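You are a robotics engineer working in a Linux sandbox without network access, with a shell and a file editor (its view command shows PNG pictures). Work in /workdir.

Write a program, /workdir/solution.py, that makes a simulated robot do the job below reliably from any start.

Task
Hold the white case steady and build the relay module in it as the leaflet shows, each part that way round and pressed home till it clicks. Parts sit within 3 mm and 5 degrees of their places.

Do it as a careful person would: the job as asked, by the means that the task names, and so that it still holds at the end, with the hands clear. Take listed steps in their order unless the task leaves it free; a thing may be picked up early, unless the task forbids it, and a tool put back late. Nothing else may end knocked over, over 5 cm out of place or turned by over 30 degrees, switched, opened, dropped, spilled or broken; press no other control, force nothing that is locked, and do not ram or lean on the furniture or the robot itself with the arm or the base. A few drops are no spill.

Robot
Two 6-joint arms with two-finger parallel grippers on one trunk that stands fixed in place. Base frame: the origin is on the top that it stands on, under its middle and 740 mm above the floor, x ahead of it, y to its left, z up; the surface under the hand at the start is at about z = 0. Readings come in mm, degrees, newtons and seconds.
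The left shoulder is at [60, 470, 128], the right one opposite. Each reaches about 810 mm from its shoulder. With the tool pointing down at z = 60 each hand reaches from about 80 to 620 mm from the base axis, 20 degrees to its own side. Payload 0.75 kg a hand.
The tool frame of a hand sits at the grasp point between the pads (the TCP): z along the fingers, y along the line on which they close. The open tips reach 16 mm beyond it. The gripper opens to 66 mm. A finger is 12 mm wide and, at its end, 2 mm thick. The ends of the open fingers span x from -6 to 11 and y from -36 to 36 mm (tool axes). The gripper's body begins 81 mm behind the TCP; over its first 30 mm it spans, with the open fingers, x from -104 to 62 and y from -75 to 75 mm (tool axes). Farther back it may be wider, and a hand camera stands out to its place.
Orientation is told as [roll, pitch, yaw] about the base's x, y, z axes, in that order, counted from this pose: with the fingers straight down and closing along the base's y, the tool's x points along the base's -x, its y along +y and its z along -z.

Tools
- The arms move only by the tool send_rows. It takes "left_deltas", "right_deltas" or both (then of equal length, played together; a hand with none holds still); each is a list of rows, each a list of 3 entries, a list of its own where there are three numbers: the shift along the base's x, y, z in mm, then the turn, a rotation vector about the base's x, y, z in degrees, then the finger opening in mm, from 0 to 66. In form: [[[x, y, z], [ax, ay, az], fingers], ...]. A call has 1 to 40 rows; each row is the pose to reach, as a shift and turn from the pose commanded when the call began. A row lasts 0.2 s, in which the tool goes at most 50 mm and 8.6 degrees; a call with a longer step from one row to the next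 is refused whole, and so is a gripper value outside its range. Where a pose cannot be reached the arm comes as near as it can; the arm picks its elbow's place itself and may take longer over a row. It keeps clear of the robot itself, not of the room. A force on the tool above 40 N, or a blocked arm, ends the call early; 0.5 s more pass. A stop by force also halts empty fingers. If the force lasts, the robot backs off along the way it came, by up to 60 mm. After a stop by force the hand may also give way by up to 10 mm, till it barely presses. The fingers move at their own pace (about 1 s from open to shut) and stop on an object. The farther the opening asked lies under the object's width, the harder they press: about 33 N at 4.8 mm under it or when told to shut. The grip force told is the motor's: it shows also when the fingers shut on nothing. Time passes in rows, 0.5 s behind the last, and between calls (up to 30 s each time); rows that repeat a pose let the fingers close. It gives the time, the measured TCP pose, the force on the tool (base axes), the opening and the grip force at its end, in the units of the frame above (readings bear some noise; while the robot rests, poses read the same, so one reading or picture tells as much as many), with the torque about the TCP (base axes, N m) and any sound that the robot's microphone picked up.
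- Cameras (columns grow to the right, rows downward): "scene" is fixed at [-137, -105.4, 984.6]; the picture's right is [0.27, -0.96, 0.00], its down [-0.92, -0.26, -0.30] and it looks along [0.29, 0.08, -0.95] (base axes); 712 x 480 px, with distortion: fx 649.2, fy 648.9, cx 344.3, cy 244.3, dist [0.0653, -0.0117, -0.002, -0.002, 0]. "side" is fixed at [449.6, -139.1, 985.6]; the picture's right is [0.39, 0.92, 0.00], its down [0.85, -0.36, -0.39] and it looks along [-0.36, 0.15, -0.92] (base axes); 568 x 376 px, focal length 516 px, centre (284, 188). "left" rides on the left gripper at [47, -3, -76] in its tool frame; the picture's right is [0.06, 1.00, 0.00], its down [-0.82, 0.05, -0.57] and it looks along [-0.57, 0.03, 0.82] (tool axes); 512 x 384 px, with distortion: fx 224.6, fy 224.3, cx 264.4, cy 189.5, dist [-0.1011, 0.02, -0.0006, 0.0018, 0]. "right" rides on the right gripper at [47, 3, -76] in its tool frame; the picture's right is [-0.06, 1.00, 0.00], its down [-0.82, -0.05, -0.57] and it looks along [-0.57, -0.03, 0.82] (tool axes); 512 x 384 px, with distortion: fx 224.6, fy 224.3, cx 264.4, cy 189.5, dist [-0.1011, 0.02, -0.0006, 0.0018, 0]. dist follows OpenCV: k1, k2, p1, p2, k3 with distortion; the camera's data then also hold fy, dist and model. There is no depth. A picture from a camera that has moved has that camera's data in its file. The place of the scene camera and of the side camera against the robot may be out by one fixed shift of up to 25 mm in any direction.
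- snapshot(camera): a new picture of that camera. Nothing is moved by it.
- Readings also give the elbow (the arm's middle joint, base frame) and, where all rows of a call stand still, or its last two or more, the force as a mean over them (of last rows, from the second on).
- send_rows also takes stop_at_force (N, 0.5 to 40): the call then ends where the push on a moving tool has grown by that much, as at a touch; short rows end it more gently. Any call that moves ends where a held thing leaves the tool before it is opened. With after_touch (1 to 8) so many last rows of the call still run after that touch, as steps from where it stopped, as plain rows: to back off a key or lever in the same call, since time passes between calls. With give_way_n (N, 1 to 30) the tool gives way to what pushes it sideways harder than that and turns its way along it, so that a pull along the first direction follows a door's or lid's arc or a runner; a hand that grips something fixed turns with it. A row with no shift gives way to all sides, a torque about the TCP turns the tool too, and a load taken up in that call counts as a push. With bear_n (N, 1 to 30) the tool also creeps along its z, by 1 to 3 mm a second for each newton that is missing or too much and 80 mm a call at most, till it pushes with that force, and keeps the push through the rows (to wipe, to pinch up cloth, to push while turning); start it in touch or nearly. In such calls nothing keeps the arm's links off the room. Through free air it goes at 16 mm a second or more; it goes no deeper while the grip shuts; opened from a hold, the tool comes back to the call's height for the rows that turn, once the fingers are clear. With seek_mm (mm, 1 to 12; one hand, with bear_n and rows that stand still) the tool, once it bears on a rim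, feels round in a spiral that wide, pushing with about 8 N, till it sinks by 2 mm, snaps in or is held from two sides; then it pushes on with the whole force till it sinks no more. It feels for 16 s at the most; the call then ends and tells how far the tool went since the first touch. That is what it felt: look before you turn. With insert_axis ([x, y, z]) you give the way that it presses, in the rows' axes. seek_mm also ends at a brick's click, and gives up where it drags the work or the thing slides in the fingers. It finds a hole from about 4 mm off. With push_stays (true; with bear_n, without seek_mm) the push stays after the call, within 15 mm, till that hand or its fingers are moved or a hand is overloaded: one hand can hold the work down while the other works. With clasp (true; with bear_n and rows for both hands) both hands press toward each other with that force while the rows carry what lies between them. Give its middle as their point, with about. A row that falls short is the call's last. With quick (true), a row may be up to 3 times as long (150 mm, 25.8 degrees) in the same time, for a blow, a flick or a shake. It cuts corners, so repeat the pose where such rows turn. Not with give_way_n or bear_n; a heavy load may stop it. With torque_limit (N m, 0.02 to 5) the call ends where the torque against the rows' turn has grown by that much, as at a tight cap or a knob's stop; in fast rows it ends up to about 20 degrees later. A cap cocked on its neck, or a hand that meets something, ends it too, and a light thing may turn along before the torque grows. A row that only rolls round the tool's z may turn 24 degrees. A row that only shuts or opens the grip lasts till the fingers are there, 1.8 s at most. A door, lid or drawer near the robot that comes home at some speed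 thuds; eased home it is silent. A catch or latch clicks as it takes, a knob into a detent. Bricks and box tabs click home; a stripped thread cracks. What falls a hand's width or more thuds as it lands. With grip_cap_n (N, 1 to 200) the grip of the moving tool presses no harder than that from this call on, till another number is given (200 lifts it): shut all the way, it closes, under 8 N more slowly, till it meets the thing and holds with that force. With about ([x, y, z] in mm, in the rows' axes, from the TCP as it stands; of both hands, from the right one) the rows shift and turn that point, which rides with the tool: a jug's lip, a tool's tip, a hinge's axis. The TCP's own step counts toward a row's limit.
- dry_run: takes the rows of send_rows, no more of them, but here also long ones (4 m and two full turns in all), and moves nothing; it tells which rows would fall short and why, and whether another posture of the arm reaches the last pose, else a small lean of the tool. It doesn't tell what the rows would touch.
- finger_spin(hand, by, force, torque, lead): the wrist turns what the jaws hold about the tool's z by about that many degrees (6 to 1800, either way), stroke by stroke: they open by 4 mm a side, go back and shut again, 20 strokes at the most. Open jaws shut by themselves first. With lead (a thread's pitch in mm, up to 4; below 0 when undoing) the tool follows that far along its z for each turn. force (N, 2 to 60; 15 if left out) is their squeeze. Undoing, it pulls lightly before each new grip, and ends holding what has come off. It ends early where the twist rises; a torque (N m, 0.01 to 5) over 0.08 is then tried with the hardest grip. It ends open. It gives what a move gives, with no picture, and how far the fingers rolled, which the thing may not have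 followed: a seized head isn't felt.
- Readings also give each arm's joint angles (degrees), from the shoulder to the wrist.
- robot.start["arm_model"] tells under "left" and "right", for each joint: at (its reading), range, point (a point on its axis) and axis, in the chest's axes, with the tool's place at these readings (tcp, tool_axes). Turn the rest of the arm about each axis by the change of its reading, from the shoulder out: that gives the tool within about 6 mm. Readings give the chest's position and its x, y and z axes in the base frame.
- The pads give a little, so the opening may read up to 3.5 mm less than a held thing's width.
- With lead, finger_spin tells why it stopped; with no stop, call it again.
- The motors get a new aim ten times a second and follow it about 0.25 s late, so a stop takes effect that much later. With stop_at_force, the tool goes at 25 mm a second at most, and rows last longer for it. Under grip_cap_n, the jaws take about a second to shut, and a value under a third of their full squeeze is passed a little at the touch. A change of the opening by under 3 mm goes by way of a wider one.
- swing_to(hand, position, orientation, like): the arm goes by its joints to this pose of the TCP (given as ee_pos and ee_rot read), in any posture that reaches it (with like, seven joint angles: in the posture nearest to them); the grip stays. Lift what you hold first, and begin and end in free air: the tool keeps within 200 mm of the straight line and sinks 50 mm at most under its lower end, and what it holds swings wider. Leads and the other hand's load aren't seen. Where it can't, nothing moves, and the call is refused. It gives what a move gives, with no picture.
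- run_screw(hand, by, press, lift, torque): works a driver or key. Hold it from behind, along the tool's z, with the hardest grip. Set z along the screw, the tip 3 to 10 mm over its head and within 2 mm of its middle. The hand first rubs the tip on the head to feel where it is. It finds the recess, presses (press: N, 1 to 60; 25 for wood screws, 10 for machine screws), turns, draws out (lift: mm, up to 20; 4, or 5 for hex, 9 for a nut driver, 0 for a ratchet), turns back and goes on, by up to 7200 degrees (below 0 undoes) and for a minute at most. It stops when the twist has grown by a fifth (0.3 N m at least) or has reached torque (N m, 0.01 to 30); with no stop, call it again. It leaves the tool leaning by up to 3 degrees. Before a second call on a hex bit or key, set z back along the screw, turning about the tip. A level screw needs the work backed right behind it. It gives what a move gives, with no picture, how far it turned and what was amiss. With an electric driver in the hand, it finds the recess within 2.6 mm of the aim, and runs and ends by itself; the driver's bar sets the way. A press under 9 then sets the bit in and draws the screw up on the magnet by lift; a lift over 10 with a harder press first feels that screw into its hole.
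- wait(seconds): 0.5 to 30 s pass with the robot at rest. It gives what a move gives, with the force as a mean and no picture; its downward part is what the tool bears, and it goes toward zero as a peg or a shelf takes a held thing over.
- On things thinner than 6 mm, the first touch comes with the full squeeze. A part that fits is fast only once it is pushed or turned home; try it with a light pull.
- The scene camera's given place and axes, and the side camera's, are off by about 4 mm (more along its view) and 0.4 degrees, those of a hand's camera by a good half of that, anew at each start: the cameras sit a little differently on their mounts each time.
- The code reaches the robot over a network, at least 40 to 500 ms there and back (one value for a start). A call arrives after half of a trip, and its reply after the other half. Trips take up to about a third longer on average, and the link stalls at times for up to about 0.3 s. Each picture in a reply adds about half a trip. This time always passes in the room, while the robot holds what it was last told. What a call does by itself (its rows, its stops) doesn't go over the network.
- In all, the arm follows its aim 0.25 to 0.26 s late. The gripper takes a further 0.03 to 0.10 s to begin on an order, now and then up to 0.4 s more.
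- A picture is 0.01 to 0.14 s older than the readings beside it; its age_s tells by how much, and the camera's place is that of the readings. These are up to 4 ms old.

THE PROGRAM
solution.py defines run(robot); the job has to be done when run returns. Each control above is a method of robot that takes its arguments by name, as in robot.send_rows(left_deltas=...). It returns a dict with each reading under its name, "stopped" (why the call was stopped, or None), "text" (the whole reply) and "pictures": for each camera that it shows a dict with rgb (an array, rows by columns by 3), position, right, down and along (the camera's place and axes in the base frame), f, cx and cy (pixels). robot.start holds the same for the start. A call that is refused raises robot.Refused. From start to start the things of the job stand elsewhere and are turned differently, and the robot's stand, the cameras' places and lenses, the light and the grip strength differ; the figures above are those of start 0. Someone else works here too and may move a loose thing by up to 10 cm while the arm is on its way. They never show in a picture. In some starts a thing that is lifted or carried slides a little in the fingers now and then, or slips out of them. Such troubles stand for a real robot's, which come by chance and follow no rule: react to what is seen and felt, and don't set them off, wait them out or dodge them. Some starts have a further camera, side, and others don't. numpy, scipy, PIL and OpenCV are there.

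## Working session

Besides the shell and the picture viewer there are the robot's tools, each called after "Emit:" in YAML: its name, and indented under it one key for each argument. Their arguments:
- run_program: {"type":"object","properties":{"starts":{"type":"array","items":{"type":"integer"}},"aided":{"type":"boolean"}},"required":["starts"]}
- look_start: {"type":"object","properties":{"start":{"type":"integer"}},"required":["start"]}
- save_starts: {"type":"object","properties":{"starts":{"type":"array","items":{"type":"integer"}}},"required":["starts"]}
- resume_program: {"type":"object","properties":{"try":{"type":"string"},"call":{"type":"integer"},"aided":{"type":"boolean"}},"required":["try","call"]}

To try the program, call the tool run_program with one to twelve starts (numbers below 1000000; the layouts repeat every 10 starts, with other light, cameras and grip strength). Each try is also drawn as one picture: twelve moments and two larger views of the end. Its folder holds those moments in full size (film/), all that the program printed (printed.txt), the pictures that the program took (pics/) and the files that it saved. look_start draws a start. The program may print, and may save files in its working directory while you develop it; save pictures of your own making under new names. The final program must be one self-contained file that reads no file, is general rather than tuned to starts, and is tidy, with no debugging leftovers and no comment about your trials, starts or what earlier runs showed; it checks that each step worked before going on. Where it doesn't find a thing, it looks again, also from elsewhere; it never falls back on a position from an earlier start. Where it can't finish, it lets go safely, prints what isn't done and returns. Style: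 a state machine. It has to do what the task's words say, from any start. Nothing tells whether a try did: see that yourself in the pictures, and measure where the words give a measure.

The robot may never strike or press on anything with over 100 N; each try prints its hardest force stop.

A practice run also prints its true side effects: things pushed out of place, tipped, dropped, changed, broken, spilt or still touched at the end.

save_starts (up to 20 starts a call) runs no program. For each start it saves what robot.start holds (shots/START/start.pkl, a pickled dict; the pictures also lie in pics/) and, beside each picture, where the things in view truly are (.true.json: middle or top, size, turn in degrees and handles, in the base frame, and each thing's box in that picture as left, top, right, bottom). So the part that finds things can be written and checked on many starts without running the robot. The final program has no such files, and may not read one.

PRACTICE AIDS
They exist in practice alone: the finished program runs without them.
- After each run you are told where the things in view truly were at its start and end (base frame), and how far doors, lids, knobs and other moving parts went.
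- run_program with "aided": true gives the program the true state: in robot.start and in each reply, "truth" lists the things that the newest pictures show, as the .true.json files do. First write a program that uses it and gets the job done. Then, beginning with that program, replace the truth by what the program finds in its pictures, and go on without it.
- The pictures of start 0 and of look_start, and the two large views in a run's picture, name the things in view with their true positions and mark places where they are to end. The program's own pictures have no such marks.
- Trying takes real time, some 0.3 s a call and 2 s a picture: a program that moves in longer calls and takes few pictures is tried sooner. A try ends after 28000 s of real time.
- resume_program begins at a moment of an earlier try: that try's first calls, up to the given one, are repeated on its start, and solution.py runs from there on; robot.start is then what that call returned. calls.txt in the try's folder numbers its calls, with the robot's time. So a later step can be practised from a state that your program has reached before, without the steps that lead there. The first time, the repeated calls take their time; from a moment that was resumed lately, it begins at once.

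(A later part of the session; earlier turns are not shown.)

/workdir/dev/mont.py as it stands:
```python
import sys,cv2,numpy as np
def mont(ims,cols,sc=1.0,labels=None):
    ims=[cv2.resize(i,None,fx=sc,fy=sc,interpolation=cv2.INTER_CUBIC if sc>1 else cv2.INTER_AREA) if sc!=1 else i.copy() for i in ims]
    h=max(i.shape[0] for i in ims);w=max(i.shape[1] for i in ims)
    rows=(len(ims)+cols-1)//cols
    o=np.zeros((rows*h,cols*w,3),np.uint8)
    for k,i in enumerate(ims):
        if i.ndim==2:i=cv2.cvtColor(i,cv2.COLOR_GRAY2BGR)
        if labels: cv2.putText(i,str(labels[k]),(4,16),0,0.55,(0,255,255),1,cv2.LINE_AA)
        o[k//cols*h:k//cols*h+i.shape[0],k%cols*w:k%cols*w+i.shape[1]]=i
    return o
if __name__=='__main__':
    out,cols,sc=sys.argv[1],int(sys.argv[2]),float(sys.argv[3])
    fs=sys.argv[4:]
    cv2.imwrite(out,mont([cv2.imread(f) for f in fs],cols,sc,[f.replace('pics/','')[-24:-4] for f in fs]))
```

View /workdir/v/a.png

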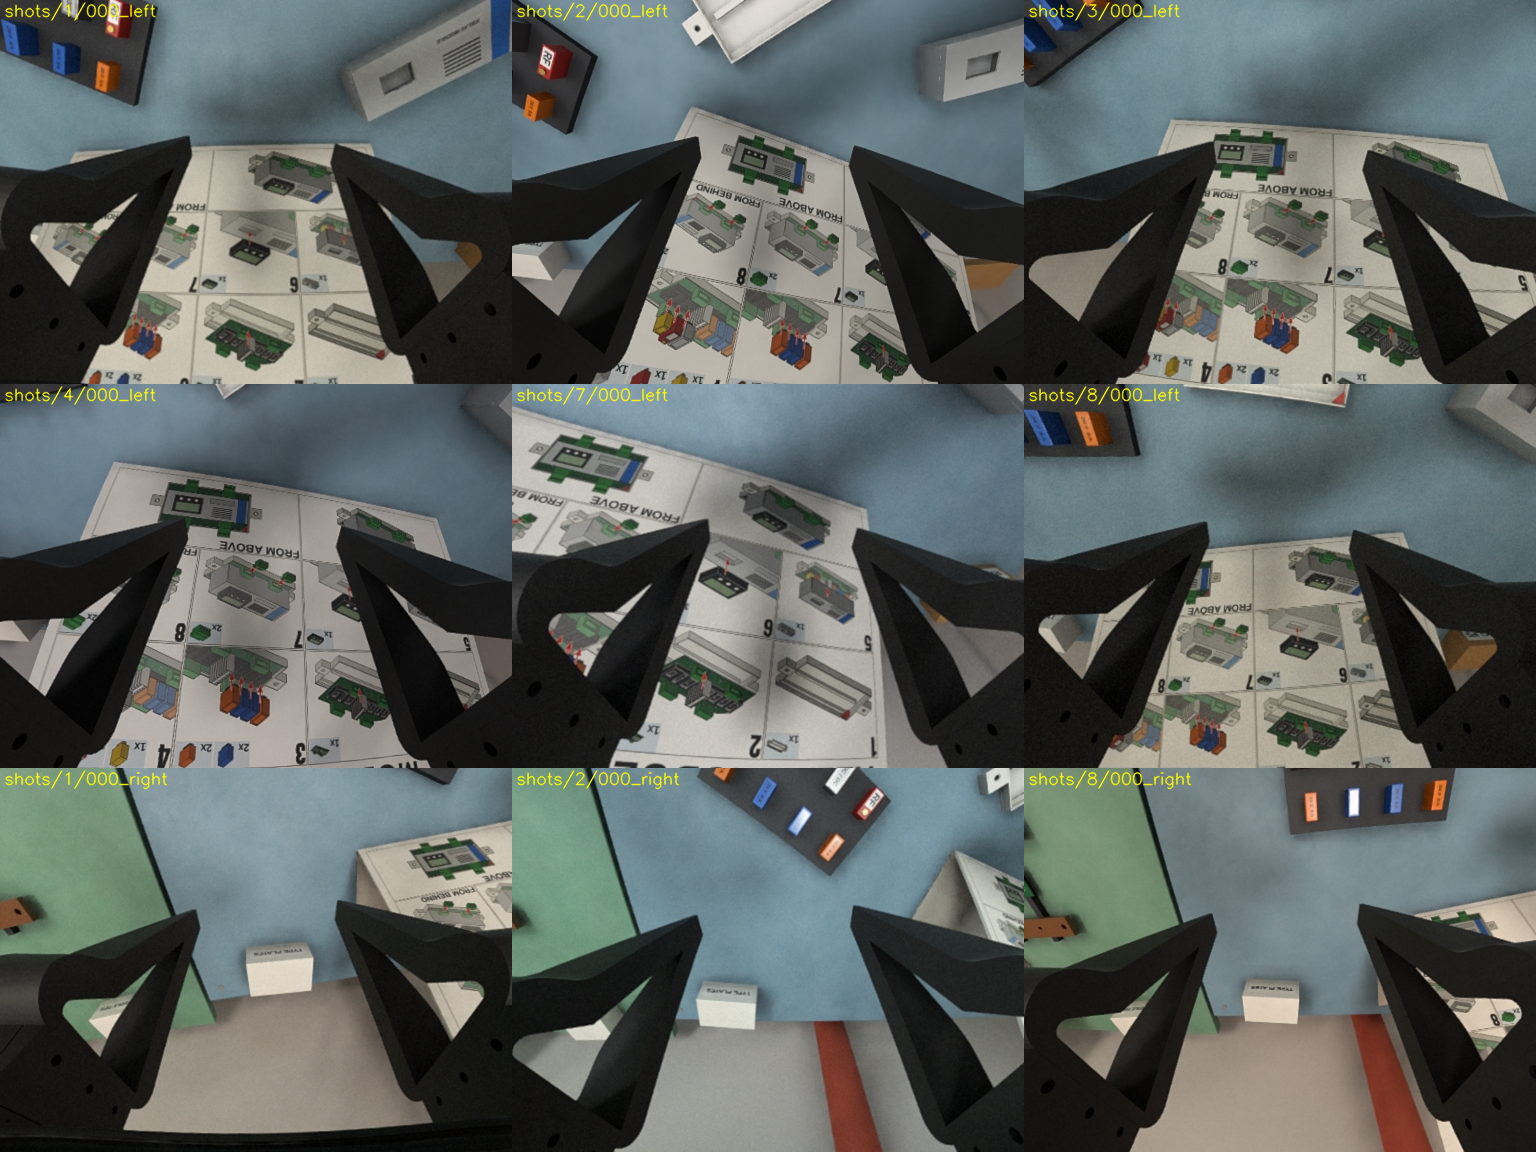

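View /workdir/v/b.png

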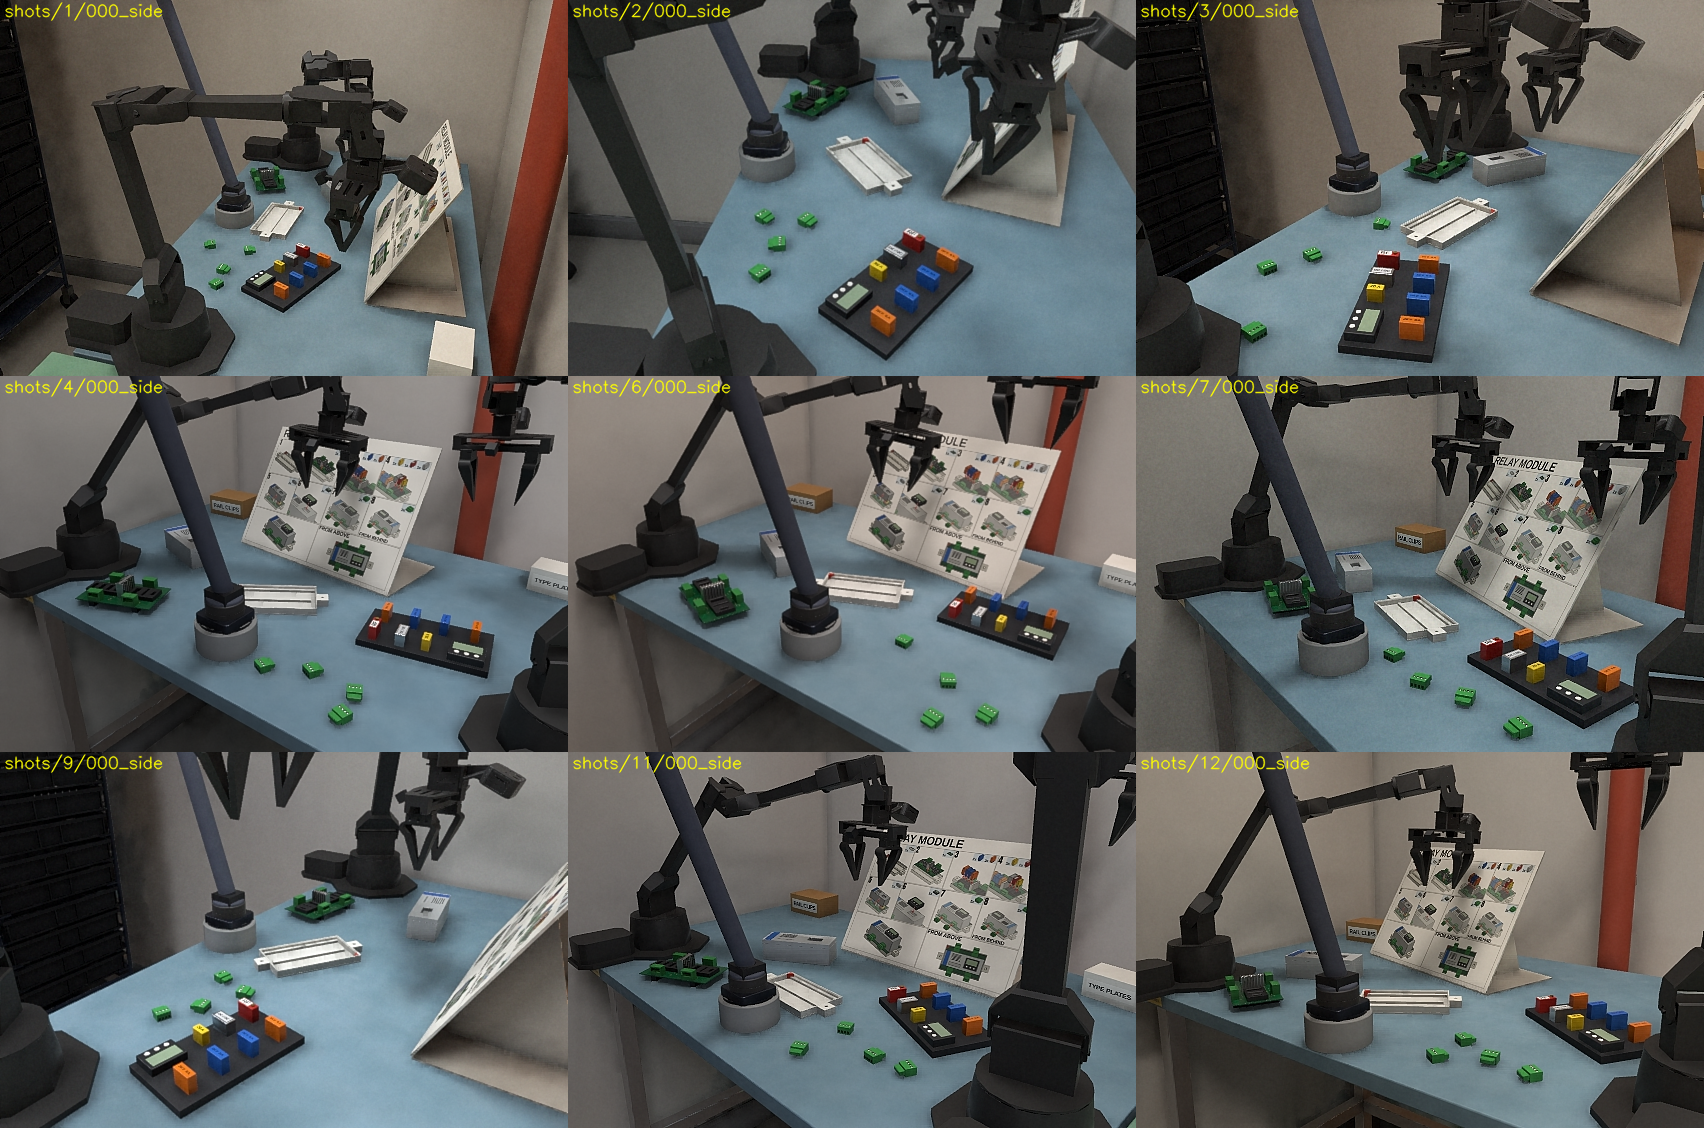

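```bash
cd /workdir; cat > dev/lib0.py <<'E'
import numpy as np, pickle, time, os
from scipy.spatial.transform import Rotation as Rot
R0=np.diag([-1.,1,-1])
def rpy(r): return Rot.from_euler('xyz',r,degrees=True).as_matrix()@R0
def torpy(R): return Rot.from_matrix(R@R0).as_euler('xyz',degrees=True)
class X:
    def __init__(s,robot):
        s.r=robot;s.last=robot.start;s.log=[]
        s.op={h:66. for h in('left','right')}
    def pose(s,h): return np.array(s.last[h+'_ee_pos']),rpy(s.last[h+'_ee_rot'])
    def call(s,name,**k):
        t=time.time();r=getattr(s.r,name)(**k)
        if 'left_ee_pos' in r: s.last=r
        s.log.append((name,k,r));return r
    def go(s,h,p,R,op=None,v=25,**k):
        p0,Ra=s.pose(h);d=np.array(p)-p0;w=Rot.from_matrix(R@Ra.T).as_rotvec(degrees=True)
        if op is not None:s.op[h]=op
        n=int(min(38,max(1,np.ceil(max(np.linalg.norm(d)/v,np.linalg.norm(w)/7)))))
        rows=[[(d*i/n).tolist(),(w*i/n).tolist(),s.op[h]] for i in range(1,n+1)]
        return s.call('send_rows',**{h+'_deltas':rows},**k)
    def snap(s,c): return s.call('snapshot',camera=c)
    def save(s,n='log.pkl'): pickle.dump((s.r.start,s.log),open(n,'wb'))
E
cp dev/lib0.py solution.py; cat >> solution.py <<'E'
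def run(robot):
    x=X(robot)
    print(os.getcwd(),os.listdir('.'),os.cpu_count())
    print([a for a in dir(robot) if not a.startswith('_')])
    t=time.time()
    r=x.go('right',[300,-330,300],rpy([0,0,0]))
    print(time.time()-t,r.keys(),r['text'],list(r['pictures']))
    t=time.time()
    r=x.snap('left');print(time.time()-t,r.keys(),r['text'],list(r['pictures']))
    # leaflet start 8: centre 486,7 yaw -79
    c=np.array([486,7,0.]);a=np.radians(-79+90);f=np.array([np.cos(a),np.sin(a),0]);l=np.array([-f[1],f[0],0])
    up=f*np.cos(np.radians(62))+np.array([0,0,np.sin(np.radians(62))]);nrm=np.cross(l,up)*-1
    if nrm[2]<0:nrm=-nrm
    b=c-f*96
    for h,us in (('left',(-50,50,150)),('right',(-150,))):
      for u in us:
        for v in (225,140,60):
            q=b+l*u+up*v
            R=rpy([0,-10,11])
            p=q+nrm*125+R@np.array([-47,0,76.])
            p[2]=max(p[2],50)
            r=x.go(h,p,R);print(p.round(),r[h+'_ee_pos'],r[h+'_ee_rot'],r['stopped'],r[h+'_contact_force'])
            if h not in r['pictures']:x.snap(h)
      x.go(h,[250,300 if h=='left' else -300,250],rpy([0,0,0]))
    x.save()
E
```

```text
(no output)
```

Emit:
run_program:
  starts: [8]
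  aided: true

```text
start 8: the program ran to its end; ended at 30 s after 28 calls; force stops 0; side effects: none; picture: runs/003_start8/film.png
truly, at the start (base frame, mm): white module case middle [174.0, -5.0, 7.0], turned -90.0 degrees; green relay board middle [61.0, 297.0, 28.0], turned -71.0 degrees; orange relay middle [262.0, -177.0, 21.0], turned -87.0 degrees; blue relay middle [268.0, -272.0, 21.0], turned -87.0 degrees; blue relay middle [265.0, -224.0, 21.0], turned -87.0 degrees; orange relay middle [271.0, -320.0, 21.0], turned -87.0 degrees; silver converter module middle [204.0, -220.0, 20.0], turned -87.0 degrees; red radio module middle [202.0, -176.0, 22.0], turned -87.0 degrees; yellow fuse middle [207.0, -258.0, 19.0], turned -87.0 degrees; grey module hood middle [193.0, 270.0, 24.0], turned -103.0 degrees; black display middle [210.0, -318.0, 15.0], turned -87.0 degrees; green terminal plug middle [-9.0, -127.0, 7.0], turned -65.0 degrees; green terminal plug middle [79.0, -178.0, 7.0], turned -126.0 degrees; green terminal plug middle [18.0, -224.0, 7.0], turned 79.0 degrees; green terminal plug middle [4.0, -292.0, 7.0], turned 78.0 degrees; leaflet middle [486.0, 7.0, 133.0], turned -79.0 degrees
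truly, at the end (base frame, mm): white module case middle [174.0, -5.0, 7.0], turned -90.0 degrees; green relay board middle [61.0, 297.0, 28.0], turned -71.0 degrees; orange relay middle [262.0, -177.0, 21.0], turned -87.0 degrees; blue relay middle [268.0, -272.0, 21.0], turned -87.0 degrees; blue relay middle [265.0, -224.0, 21.0], turned -87.0 degrees; orange relay middle [271.0, -320.0, 21.0], turned -87.0 degrees; silver converter module middle [204.0, -220.0, 20.0], turned -87.0 degrees; red radio module middle [202.0, -176.0, 22.0], turned -87.0 degrees; yellow fuse middle [207.0, -258.0, 19.0], turned -87.0 degrees; grey module hood middle [193.0, 270.0, 24.0], turned -103.0 degrees; black display middle [210.0, -318.0, 15.0], turned -87.0 degrees; green terminal plug middle [-9.0, -127.0, 7.0], turned -65.0 degrees; green terminal plug middle [79.0, -178.0, 7.0], turned -126.0 degrees; green terminal plug middle [18.0, -224.0, 7.0], turned 79.0 degrees; green terminal plug middle [4.0, -292.0, 7.0], turned 78.0 degrees; parts holder middle [238.0, -250.0, 6.0], turned -87.0 degrees
/workdir/runs/003_start8 ['.link', 'solution.py', 'printed.txt', 'pics'] 2
['Refused', 'start']
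0.5584125518798828 dict_keys(['stopped', 'text', 't', 'left_ee_pos', 'left_ee_rot', 'left_contact_force', 'left_wrist_torque', 'left_opening', 'left_finger_force', 'left_joint angles', 'left_elbow', 'right_ee_pos', 'right_ee_rot', 'right_contact_force', 'right_wrist_torque', 'right_opening', 'right_finger_force', 'right_joint angles', 'right_elbow', "right joints allow a turn about the tool's z of", 'chest position', 'chest axes', 'truth', 'pictures']) t: 1.0
left_ee_pos: [290.6, 11.6, 207.8]
left_ee_rot: [0.8, 0.2, -0.1]
left_contact_force: [3.6, -6.6, 4.4]
left_wrist_torque: [0.15, 0.12, 0.0]
left_opening: 65.9
left_finger_force: 0.1
left_joint angles: [63.4, 36.1, 0.0, 40.0, -0.1, 104.7, 63.2]
left_elbow: [161.1, 268.9, 335.1]
right_ee_pos: [303.5, -328.9, 292.1]
right_ee_rot: [-0.7, 1.1, 0.0]
right_contact_force: [1.3, -0.3, -5.4]
right_wrist_torque: [0.09, -0.21, 0.01]
right_opening: 65.9
right_finger_force: 0.1
right_joint angles: [30.1, -12.8, 0.0, 91.6, 0.0, 102.5, 30.1]
right_elbow: [52.9, -474.0, 434.2]
right joints allow a turn about the tool's z of: [140.0, -200.0]
chest position: [0.0, 0.0, 128.0]
chest axes: [[1.0, 0.0, 0.0], [0.0, 1.0, 0.0], [0.0, 0.0, 1.0]] []
0.5490813255310059 dict_keys(['stopped', 'text', 'taken', 'truth', 'pictures']) taken ['left']
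[455. -50. 191.] [323.1, -1.2, 207.8] [0.1, -1.9, 2.2] None [-4.7, 6.2, -2.1]
[416. -58. 116.] [328.0, -2.8, 201.6] [0.3, -2.4, 2.6] None [-3.5, 5.8, -0.1]
[379. -65.  50.] [358.3, -34.0, 115.5] [-0.1, -7.0, 7.5] None [0.4, 0.3, 1.6]
[436.  48. 191.] [433.7, 44.5, 176.4] [1.1, -9.5, 10.7] None [-0.9, 0.2, -1.6]
[397.  41. 116.] [399.7, 44.4, 109.6] [1.3, -9.5, 11.1] None [9.7, -13.8, 1.1]
[360.  33.  50.] [358.1, 36.0, 52.7] [0.0, -10.1, 10.8] None [7.8, -13.1, -0.5]
[417. 146. 191.] [417.6, 139.7, 189.3] [-0.3, -9.7, 11.1] None [-0.2, -0.4, -4.6]
[378. 139. 116.] [378.8, 142.2, 122.5] [-0.7, -10.0, 11.2] None [7.4, -9.0, -0.3]
[341. 132.  50.] [340.6, 131.9, 67.9] [-1.8, -11.5, 11.3] None [1.1, -1.2, 3.0]
[ 474. -148.  191.] [468.7, -153.0, 190.6] [0.3, -10.1, 10.6] None [-8.8, -6.7, -4.0]
[ 435. -156.  116.] [437.6, -153.7, 102.5] [-0.7, -8.9, 11.2] None [9.0, 8.4, 1.1]
[ 398. -163.   50.] [396.8, -164.5, 52.9] [-0.2, -10.1, 11.1] None [7.6, 6.5, -2.7]
```

```bash
cd /workdir/runs/003_start8; ls . pics film; cat calls.txt | head -8; python3 - <<'E'
import pickle
s,l=pickle.load(open('log.pkl','rb'))
print(l[2][2]['text']);print(l[1][2]['truth'], l[0][2]['truth'] if 0 else '')
E
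cd /workdir; python3 - <<'E'
import cv2,glob,sys
sys.path.insert(0,'dev')
from mont import mont
fs=sorted(glob.glob('runs/003_start8/pics/*.png'));print(fs)
ims=[cv2.rotate(cv2.imread(f),cv2.ROTATE_180) for f in fs if '000_' not in f]
cv2.imwrite('v/a.png',mont(ims[4:13],3,1))
E
```

```text
.:
calls.txt
film
film.png
log.pkl
pics
printed.txt
solution.py

film:
00_0s.png
01_6s.png
02_6s.png
03_11s.png
04_11s.png
05_17s.png
06_17s.png
07_23s.png
08_23s.png
09_29s.png
10_29s.png
11_30s.png

pics:
000_left.json
000_left.png
000_right.json
000_right.png
000_scene.json
000_scene.png
000_side.json
000_side.png
002_left.json
002_left.png
004_left.json
004_left.png
006_left.json
006_left.png
009_left.json
009_left.png
011_left.json
011_left.png
013_left.json
013_left.png
016_left.json
016_left.png
018_left.json
018_left.png
020_left.json
020_left.png
023_left.json
023_left.png
027_right.json
027_right.png
029_right.json
029_right.png
031_right.json
031_right.png
1 1.0 s send_rows
2 1.2 s snapshot
3 2.6 s send_rows
4 2.7 s snapshot
5 3.7 s send_rows
6 3.9 s snapshot
7 5.6 s send_rows
8 5.8 s snapshot
t: 2.6
left_ee_pos: [323.1, -1.2, 207.8]
left_ee_rot: [0.1, -1.9, 2.2]
left_contact_force: [-4.7, 6.2, -2.1]
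left_wrist_torque: [-0.24, -0.1, -0.01]
left_opening: 65.9
left_finger_force: 0.1
left_joint angles: [61.4, 49.0, 0.0, 15.8, -1.8, 114.5, 62.8]
left_elbow: [187.0, 237.0, 280.1]
left hand out of reach, approached as far as the arm can: row 2 (row 2: the arm is stretched; short by 6.0 mm and 0.0 degrees)
right_ee_pos: [302.9, -328.6, 293.2]
right_ee_rot: [-0.7, 1.0, 0.0]
right_contact_force: [0.2, -1.2, -4.2]
right_wrist_torque: [0.12, -0.23, 0.01]
right_opening: 65.9
right_finger_force: 0.2
right_joint angles: [30.2, -12.8, 0.0, 91.4, 0.0, 102.7, 30.1]
right_elbow: [52.9, -474.0, 434.2]
left joints allow a turn about the tool's z of: [230.0, -110.0]
chest position: [0.0, 0.0, 128.0]
chest axes: [[1.0, 0.0, 0.0], [0.0, 1.0, 0.0], [0.0, 0.0, 1.0]]
[{'name': 'white module case', 'centre': [174.0, -5.0, 7.0], 'size': [204.0, 92.0, 14.0], 'yaw': -90.0, 'tilt': 0, 'foot_top_z': [0.0, 14.0]}, {'name': 'green relay board', 'centre': [61.0, 297.0, 28.0], 'size': [153.0, 85.0, 32.0], 'yaw': -71.0, 'tilt': 0, 'foot_top_z': [12.0, 44.0]}, {'name': 'orange relay', 'centre': [262.0, -177.0, 21.0], 'size': [13.0, 29.0, 32.0], 'yaw': -87.0, 'tilt': 0, 'foot_top_z': [5.0, 37.0]}, {'name': 'blue relay', 'centre': [268.0, -272.0, 21.0], 'size': [13.0, 29.0, 32.0], 'yaw': -87.0, 'tilt': 0, 'foot_top_z': [5.0, 37.0]}, {'name': 'blue relay', 'centre': [265.0, -224.0, 21.0], 'size': [13.0, 29.0, 32.0], 'yaw': -87.0, 'tilt': 0, 'foot_top_z': [5.0, 37.0]}, {'name': 'orange relay', 'centre': [271.0, -320.0, 21.0], 'size': [13.0, 29.0, 32.0], 'yaw': -87.0, 'tilt': 0, 'foot_top_z': [5.0, 37.0]}, {'name': 'silver converter module', 'centre': [204.0, -220.0, 20.0], 'size': [16.0, 32.0, 29.0], 'yaw': -87.0, 'tilt': 0, 'foot_top_z': [5.0, 34.0]}, {'name': 'red radio module', 'centre': [202.0, -176.0, 22.0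], 'size': [13.0, 32.0, 34.0], 'yaw': -87.0, 'tilt': 0, 'foot_top_z': [5.0, 39.0]}, {'name': 'yellow fuse', 'centre': [207.0, -258.0, 19.0], 'size': [12.0, 22.0, 28.0], 'yaw': -87.0, 'tilt': 0, 'foot_top_z': [5.0, 33.0]}, {'name': 'grey module hood', 'centre': [193.0, 270.0, 24.0], 'size': [153.0, 56.0, 48.0], 'yaw': -103.0, 'tilt': 0, 'foot_top_z': [0.0, 48.0]}, {'name': 'black display', 'centre': [210.0, -318.0, 15.0], 'size': [52.0, 38.0, 20.0], 'yaw': -87.0, 'tilt': 0, 'foot_top_z': [5.0, 25.0]}, {'name': 'green terminal plug', 'centre': [-9.0, -127.0, 7.0], 'size': [22.0, 13.0, 26.0], 'yaw': -65.0, 'tilt': 90, 'foot_top_z': [0.0, 13.0]}, {'name': 'green terminal plug', 'centre': [79.0, -178.0, 7.0], 'size': [22.0, 13.0, 26.0], 'yaw': -126.0, 'tilt': 90, 'foot_top_z': [0.0, 13.0]}, {'name': 'green terminal plug', 'centre': [18.0, -224.0, 7.0], 'size': [22.0, 13.0, 26.0], 'yaw': 79.0, 'tilt': 90, 'foot_top_z': [0.0, 13.0]}, {'name': 'green terminal plug', 'centre': [4.0, -292.0, 7.0], 'size': [22.0, 13.0, 26.0], 'yaw': 78.0, 'tilt': 90, 'foot_top_z': [0.0, 13.0]}, {'name': 'leaflet', 'centre': [486.0, 7.0, 133.0], 'size': [420.0, 193.0, 265.0], 'yaw': -79.0, 'tilt': 0, 'foot_top_z': [0.0, 265.0]}] 
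['runs/003_start8/pics/000_left.png', 'runs/003_start8/pics/000_right.png', 'runs/003_start8/pics/000_scene.png', 'runs/003_start8/pics/000_side.png', 'runs/003_start8/pics/002_left.png', 'runs/003_start8/pics/004_left.png', 'runs/003_start8/pics/006_left.png', 'runs/003_start8/pics/009_left.png', 'runs/003_start8/pics/011_left.png', 'runs/003_start8/pics/013_left.png', 'runs/003_start8/pics/016_left.png', 'runs/003_start8/pics/018_left.png', 'runs/003_start8/pics/020_left.png', 'runs/003_start8/pics/023_left.png', 'runs/003_start8/pics/027_right.png', 'runs/003_start8/pics/029_right.png', 'runs/003_start8/pics/031_right.png']
```

View /workdir/v/a.png

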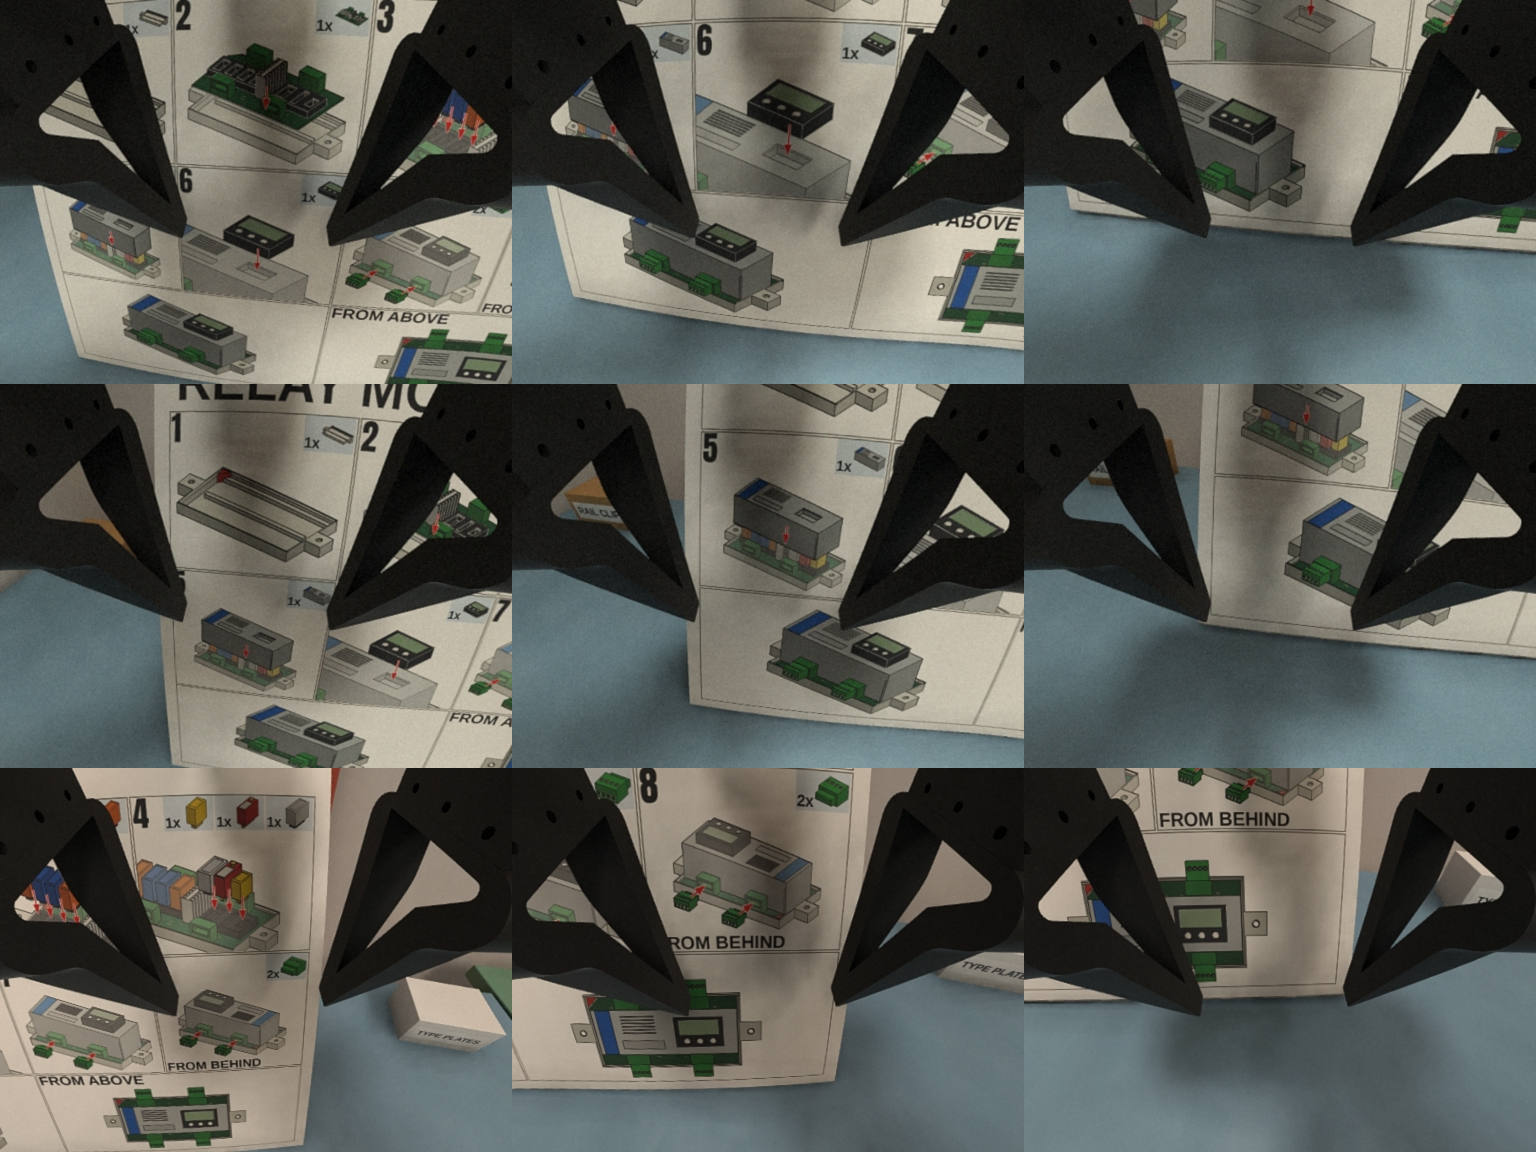

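```bash
cd /workdir; cp dev/lib0.py solution.py; cat >> solution.py <<'E'
def run(robot):
    x=X(robot)
    T={}
    for t in robot.start['truth']: T.setdefault(t['name'].split()[-1] if 'module' not in t['name'].split()[-1] else t['name'].split()[1],[]).append(t)
    print(T.keys())
    def view(h,c,yaw,pitch,dist,off=0):
        R=rpy([0,pitch,0]);R=Rot.from_euler('z',yaw,degrees=True).as_matrix()@R
        a=np.radians(off)
        d=np.array([-np.sin(np.radians(35)-a),0,np.cos(np.radians(35)-a)])
        cam=np.array(c)-R@d*dist
        p=cam-R@np.array([47,0,-76.])
        r=x.go(h,p,R)
        e=np.linalg.norm(p-r[h+'_ee_pos'])
        s=x.snap(h)
        print(len(x.log)-1,h,yaw,pitch,dist,p.round(),'err',e.round(1),r['stopped'])
    x.go('left',[200,200,200],rpy([0,0,0]))
    b=T['board'][0];c=np.array(b['centre']);y0=b['yaw']+90
    for yaw in (0,-60,-120,-180):
        view('left',c,y0+yaw,0,150,15)
    view('left',c,y0,30,150,10)
    view('left',c,y0-90,30,150,10)
    x.go('left',[150,250,160],rpy([0,0,0]))
    b=T['hood'][0];c=np.array(b['centre']);y0=b['yaw']+90
    for yaw in (0,-60,-120):
        view('left',c,y0+yaw,0,170,15)
    view('left',c,y0,30,170,10)
    x.go('left',[150,150,160],rpy([0,0,0]))
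    b=T['case'][0];c=np.array(b['centre']);y0=b['yaw']+90
    for yaw in (0,-45,-90):
        view('left',c,y0+yaw,0,150,15)
    view('left',c,y0-90,30,150,10)
    x.go('left',[200,300,200],rpy([0,0,0]))
    b=T['converter'][0];c=np.array(b['centre']);y0=b['yaw']+90
    for yaw in (0,45,90):
        view('right',c+[20,0,0],y0+yaw,0,130,15)
    view('right',c+[20,0,0],y0,30,140,10)
    b=T['display'][0];c=np.array(b['centre']);y0=b['yaw']+90
    for yaw in (0,90):
        view('right',c,y0+yaw,0,115,15)
    x.go('right',[100,-200,120],rpy([0,0,45]))
    b=T['plug'][1];c=np.array(b['centre']);y0=b['yaw']+90
    for yaw in (0,60,120,180):
        view('right',c,y0+yaw,0,100,10)
    x.go('right',[200,-200,200],rpy([0,0,45]))
    lf=T['leaflet'][0]
    c=np.array(lf['centre'])*[1,1,0];a=np.radians(lf['yaw']+90);f=np.array([np.cos(a),np.sin(a),0]);l=np.array([-f[1],f[0],0])
    up=f*np.cos(np.radians(62))+np.array([0,0,np.sin(np.radians(62))]);b=c-f*96
    for u in (-50,-150):
        view('right',b+l*u+up*220,lf['yaw']+90,-25,112,-3)
    x.save()
E
```

```text
(no output)
```

Emit:
run_program:
  starts: [9]
  aided: true

```text
start 9: the program ran to its end; ended at 90 s after 58 calls; force stops 0; side effects: none; picture: runs/004_start9/film.png
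truly, at the start (base frame, mm): white module case middle [162.0, 31.0, 7.0], turned -122.0 degrees; green relay board middle [50.0, 249.0, 28.0], turned -98.0 degrees; orange relay middle [267.0, -208.0, 21.0], turned -99.0 degrees; blue relay middle [251.0, -302.0, 21.0], turned -99.0 degrees; blue relay middle [259.0, -255.0, 21.0], turned -99.0 degrees; orange relay middle [244.0, -350.0, 21.0], turned -99.0 degrees; silver converter module middle [201.0, -237.0, 20.0], turned -99.0 degrees; red radio module middle [208.0, -194.0, 22.0], turned -99.0 degrees; yellow fuse middle [195.0, -275.0, 19.0], turned -99.0 degrees; grey module hood middle [276.0, 300.0, 24.0], turned -79.0 degrees; black display middle [185.0, -334.0, 15.0], turned -99.0 degrees; green terminal plug middle [93.0, -120.0, 7.0], turned -98.0 degrees; green terminal plug middle [153.0, -136.0, 7.0], turned -73.0 degrees; green terminal plug middle [123.0, -206.0, 7.0], turned 103.0 degrees; green terminal plug middle [90.0, -254.0, 7.0], turned 70.0 degrees; leaflet middle [511.0, 85.0, 133.0], turned -87.0 degrees
truly, at the end (base frame, mm): white module case middle [162.0, 31.0, 7.0], turned -122.0 degrees; green relay board middle [50.0, 249.0, 28.0], turned -98.0 degrees; orange relay middle [267.0, -208.0, 21.0], turned -99.0 degrees; blue relay middle [251.0, -302.0, 21.0], turned -99.0 degrees; blue relay middle [259.0, -255.0, 21.0], turned -99.0 degrees; orange relay middle [244.0, -350.0, 21.0], turned -99.0 degrees; silver converter module middle [201.0, -237.0, 20.0], turned -99.0 degrees; red radio module middle [208.0, -194.0, 22.0], turned -99.0 degrees; yellow fuse middle [195.0, -275.0, 19.0], turned -99.0 degrees; grey module hood middle [276.0, 300.0, 24.0], turned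 -79.0 degrees; black display middle [185.0, -334.0, 15.0], turned -99.0 degrees; green terminal plug middle [93.0, -120.0, 7.0], turned -98.0 degrees; green terminal plug middle [153.0, -136.0, 7.0], turned -73.0 degrees; green terminal plug middle [123.0, -206.0, 7.0], turned 103.0 degrees; green terminal plug middle [90.0, -254.0, 7.0], turned 70.0 degrees; leaflet middle [511.0, 85.0, 133.0], turned -87.0 degrees
dict_keys(['case', 'board', 'relay', 'converter', 'radio', 'fuse', 'hood', 'display', 'plug', 'leaflet'])
2 left -8.0 0 150 [ 46. 250.  93.] err 6.2 None
4 left -68.0 0 150 [ 48. 253.  93.] err 3.7 None
6 left -128.0 0 150 [ 53. 252.  93.] err 1.3 None
8 left -188.0 0 150 [ 54. 248.  93.] err 4.2 None
10 left -8.0 30 150 [ 66. 247.  88.] err 4.6 None
12 left -98.0 30 150 [ 48. 233.  88.] err 3.2 None
15 left 11.0 0 170 [265. 298. 108.] err 3.0 None
17 left -49.0 0 170 [269. 308. 108.] err 2.5 None
19 left -109.0 0 170 [280. 311. 108.] err 4.9 None
21 left 11.0 30 170 [293. 303. 104.] err 2.5 None
24 left -32.0 0 150 [158.  33.  72.] err 4.5 None
26 left -77.0 0 150 [161.  35.  72.] err 2.7 None
28 left -122.0 0 150 [164.  35.  72.] err 1.8 None
30 left -122.0 30 150 [154.  18.  67.] err 1.6 None
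33 right -9.0 0 130 [ 224. -237.   66.] err 133.1 stopped in row 9 (left hand): the arm was blocked (upper arm on something outside); the commanded pose is now the measured one
35 right 36.0 0 130 [ 223. -236.   66.] err 11.4 None
37 right 81.0 0 130 [ 221. -234.   66.] err 3.8 None
39 right -9.0 30 140 [ 236. -239.   70.] err 4.4 None
41 right -9.0 0 115 [ 193. -335.   47.] err 4.1 None
43 right 81.0 0 115 [ 186. -326.   47.] err 2.3 None
46 right 17.0 0 100 [ 158. -135.   22.] err 4.0 None
48 right 77.0 0 100 [ 154. -131.   22.] err 2.6 None
50 right 137.0 0 100 [ 150. -133.   22.] err 4.3 None
52 right 197.0 0 100 [ 148. -137.   22.] err 7.2 None
55 right 3.0 -25 112 [496.  34. 196.] err 68.9 None
57 right 3.0 -25 112 [501. -66. 196.] err 23.6 None
```

```bash
cd /workdir; cat > dev/ld.py <<'E'
import pickle,glob,sys,cv2,numpy as np
from mont import mont
def load(run):
    d=glob.glob(f'/workdir/runs/{run:03d}_*')[0] if isinstance(run,int) else run
    return pickle.load(open(d+'/log.pkl','rb'))
def pic(l,i): 
    return list(l[i][2]['pictures'].values())[0]
def bgr(p): return p['rgb'][...,::-1].copy()
E
cd dev; python3 - <<'E'
from ld import *
s,l=load(4)
print(l[31][2]['text']);print(l[32][2]['text'])
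cv2.imwrite('../v/a.png',mont([bgr(pic(l,i)) for i in (2,4,6,8,10,12)],2,1.6,(2,4,6,8,10,12)))
E
```

```text
t: 52.2
left_ee_pos: [201.1, 291.4, 193.4]
left_ee_rot: [3.4, 1.7, -0.4]
left_contact_force: [8.1, -14.8, 0.0]
left_wrist_torque: [-0.08, -0.09, -0.05]
left_opening: 66.0
left_finger_force: 0.1
left_joint angles: [52.3, -22.0, 0.0, 118.8, -0.7, 86.9, 51.9]
left_elbow: [25.0, 514.9, 429.0]
right_ee_pos: [310.5, -281.0, 340.5]
right_ee_rot: [-0.5, 0.5, 0.1]
right_contact_force: [0.0, 0.0, 0.2]
right_wrist_torque: [0.01, 0.01, -0.01]
right_opening: 66.0
right_finger_force: 0.0
right_joint angles: [37.1, -4.3, 0.0, 73.1, 0.0, 111.9, 36.9]
right_elbow: [88.9, -448.1, 432.0]
left joints allow a turn about the tool's z of: [220.0, -120.0]
the left upper arm leant on something, up to 26 N
chest position: [0.0, 0.1, 128.1]
chest axes: [[1.0, -0.0001, -0.0002], [0.0001, 1.0, 0.0003], [0.0002, -0.0003, 1.0]]
t: 54.5
left_ee_pos: [200.8, 291.7, 193.1]
left_ee_rot: [3.5, 1.8, -0.2]
left_contact_force: [-0.3, 0.0, -0.3]
left_wrist_torque: [0.1, 0.04, 0.0]
left_opening: 66.0
left_finger_force: 0.1
left_joint angles: [52.4, -22.0, 0.0, 118.9, -0.7, 87.0, 52.1]
left_elbow: [25.0, 514.9, 429.0]
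right_ee_pos: [263.2, -259.2, 191.3]
right_ee_rot: [-1.0, 0.5, -4.9]
right_contact_force: [-4.2, -2.8, -3.9]
right_wrist_torque: [0.12, -0.13, -0.01]
right_opening: 66.0
right_finger_force: 0.1
right_joint angles: [46.2, -11.3, 0.0, 109.4, -0.2, 83.0, 51.0]
right_elbow: [59.9, -470.2, 434.1]
right joints allow a turn about the tool's z of: [120.0, -220.0]
the left upper arm leant on something, up to 41 N
chest position: [0.0, 0.1, 128.1]
chest axes: [[1.0, 0.0001, 0.0], [-0.0001, 1.0, 0.0], [0.0, 0.0, 1.0]]
hardest press of base, trunk or arm so far: 41 N
stops so far: 1
stopped in row 9 (left hand): the arm was blocked (upper arm on something outside); the commanded pose is now the measured one
```

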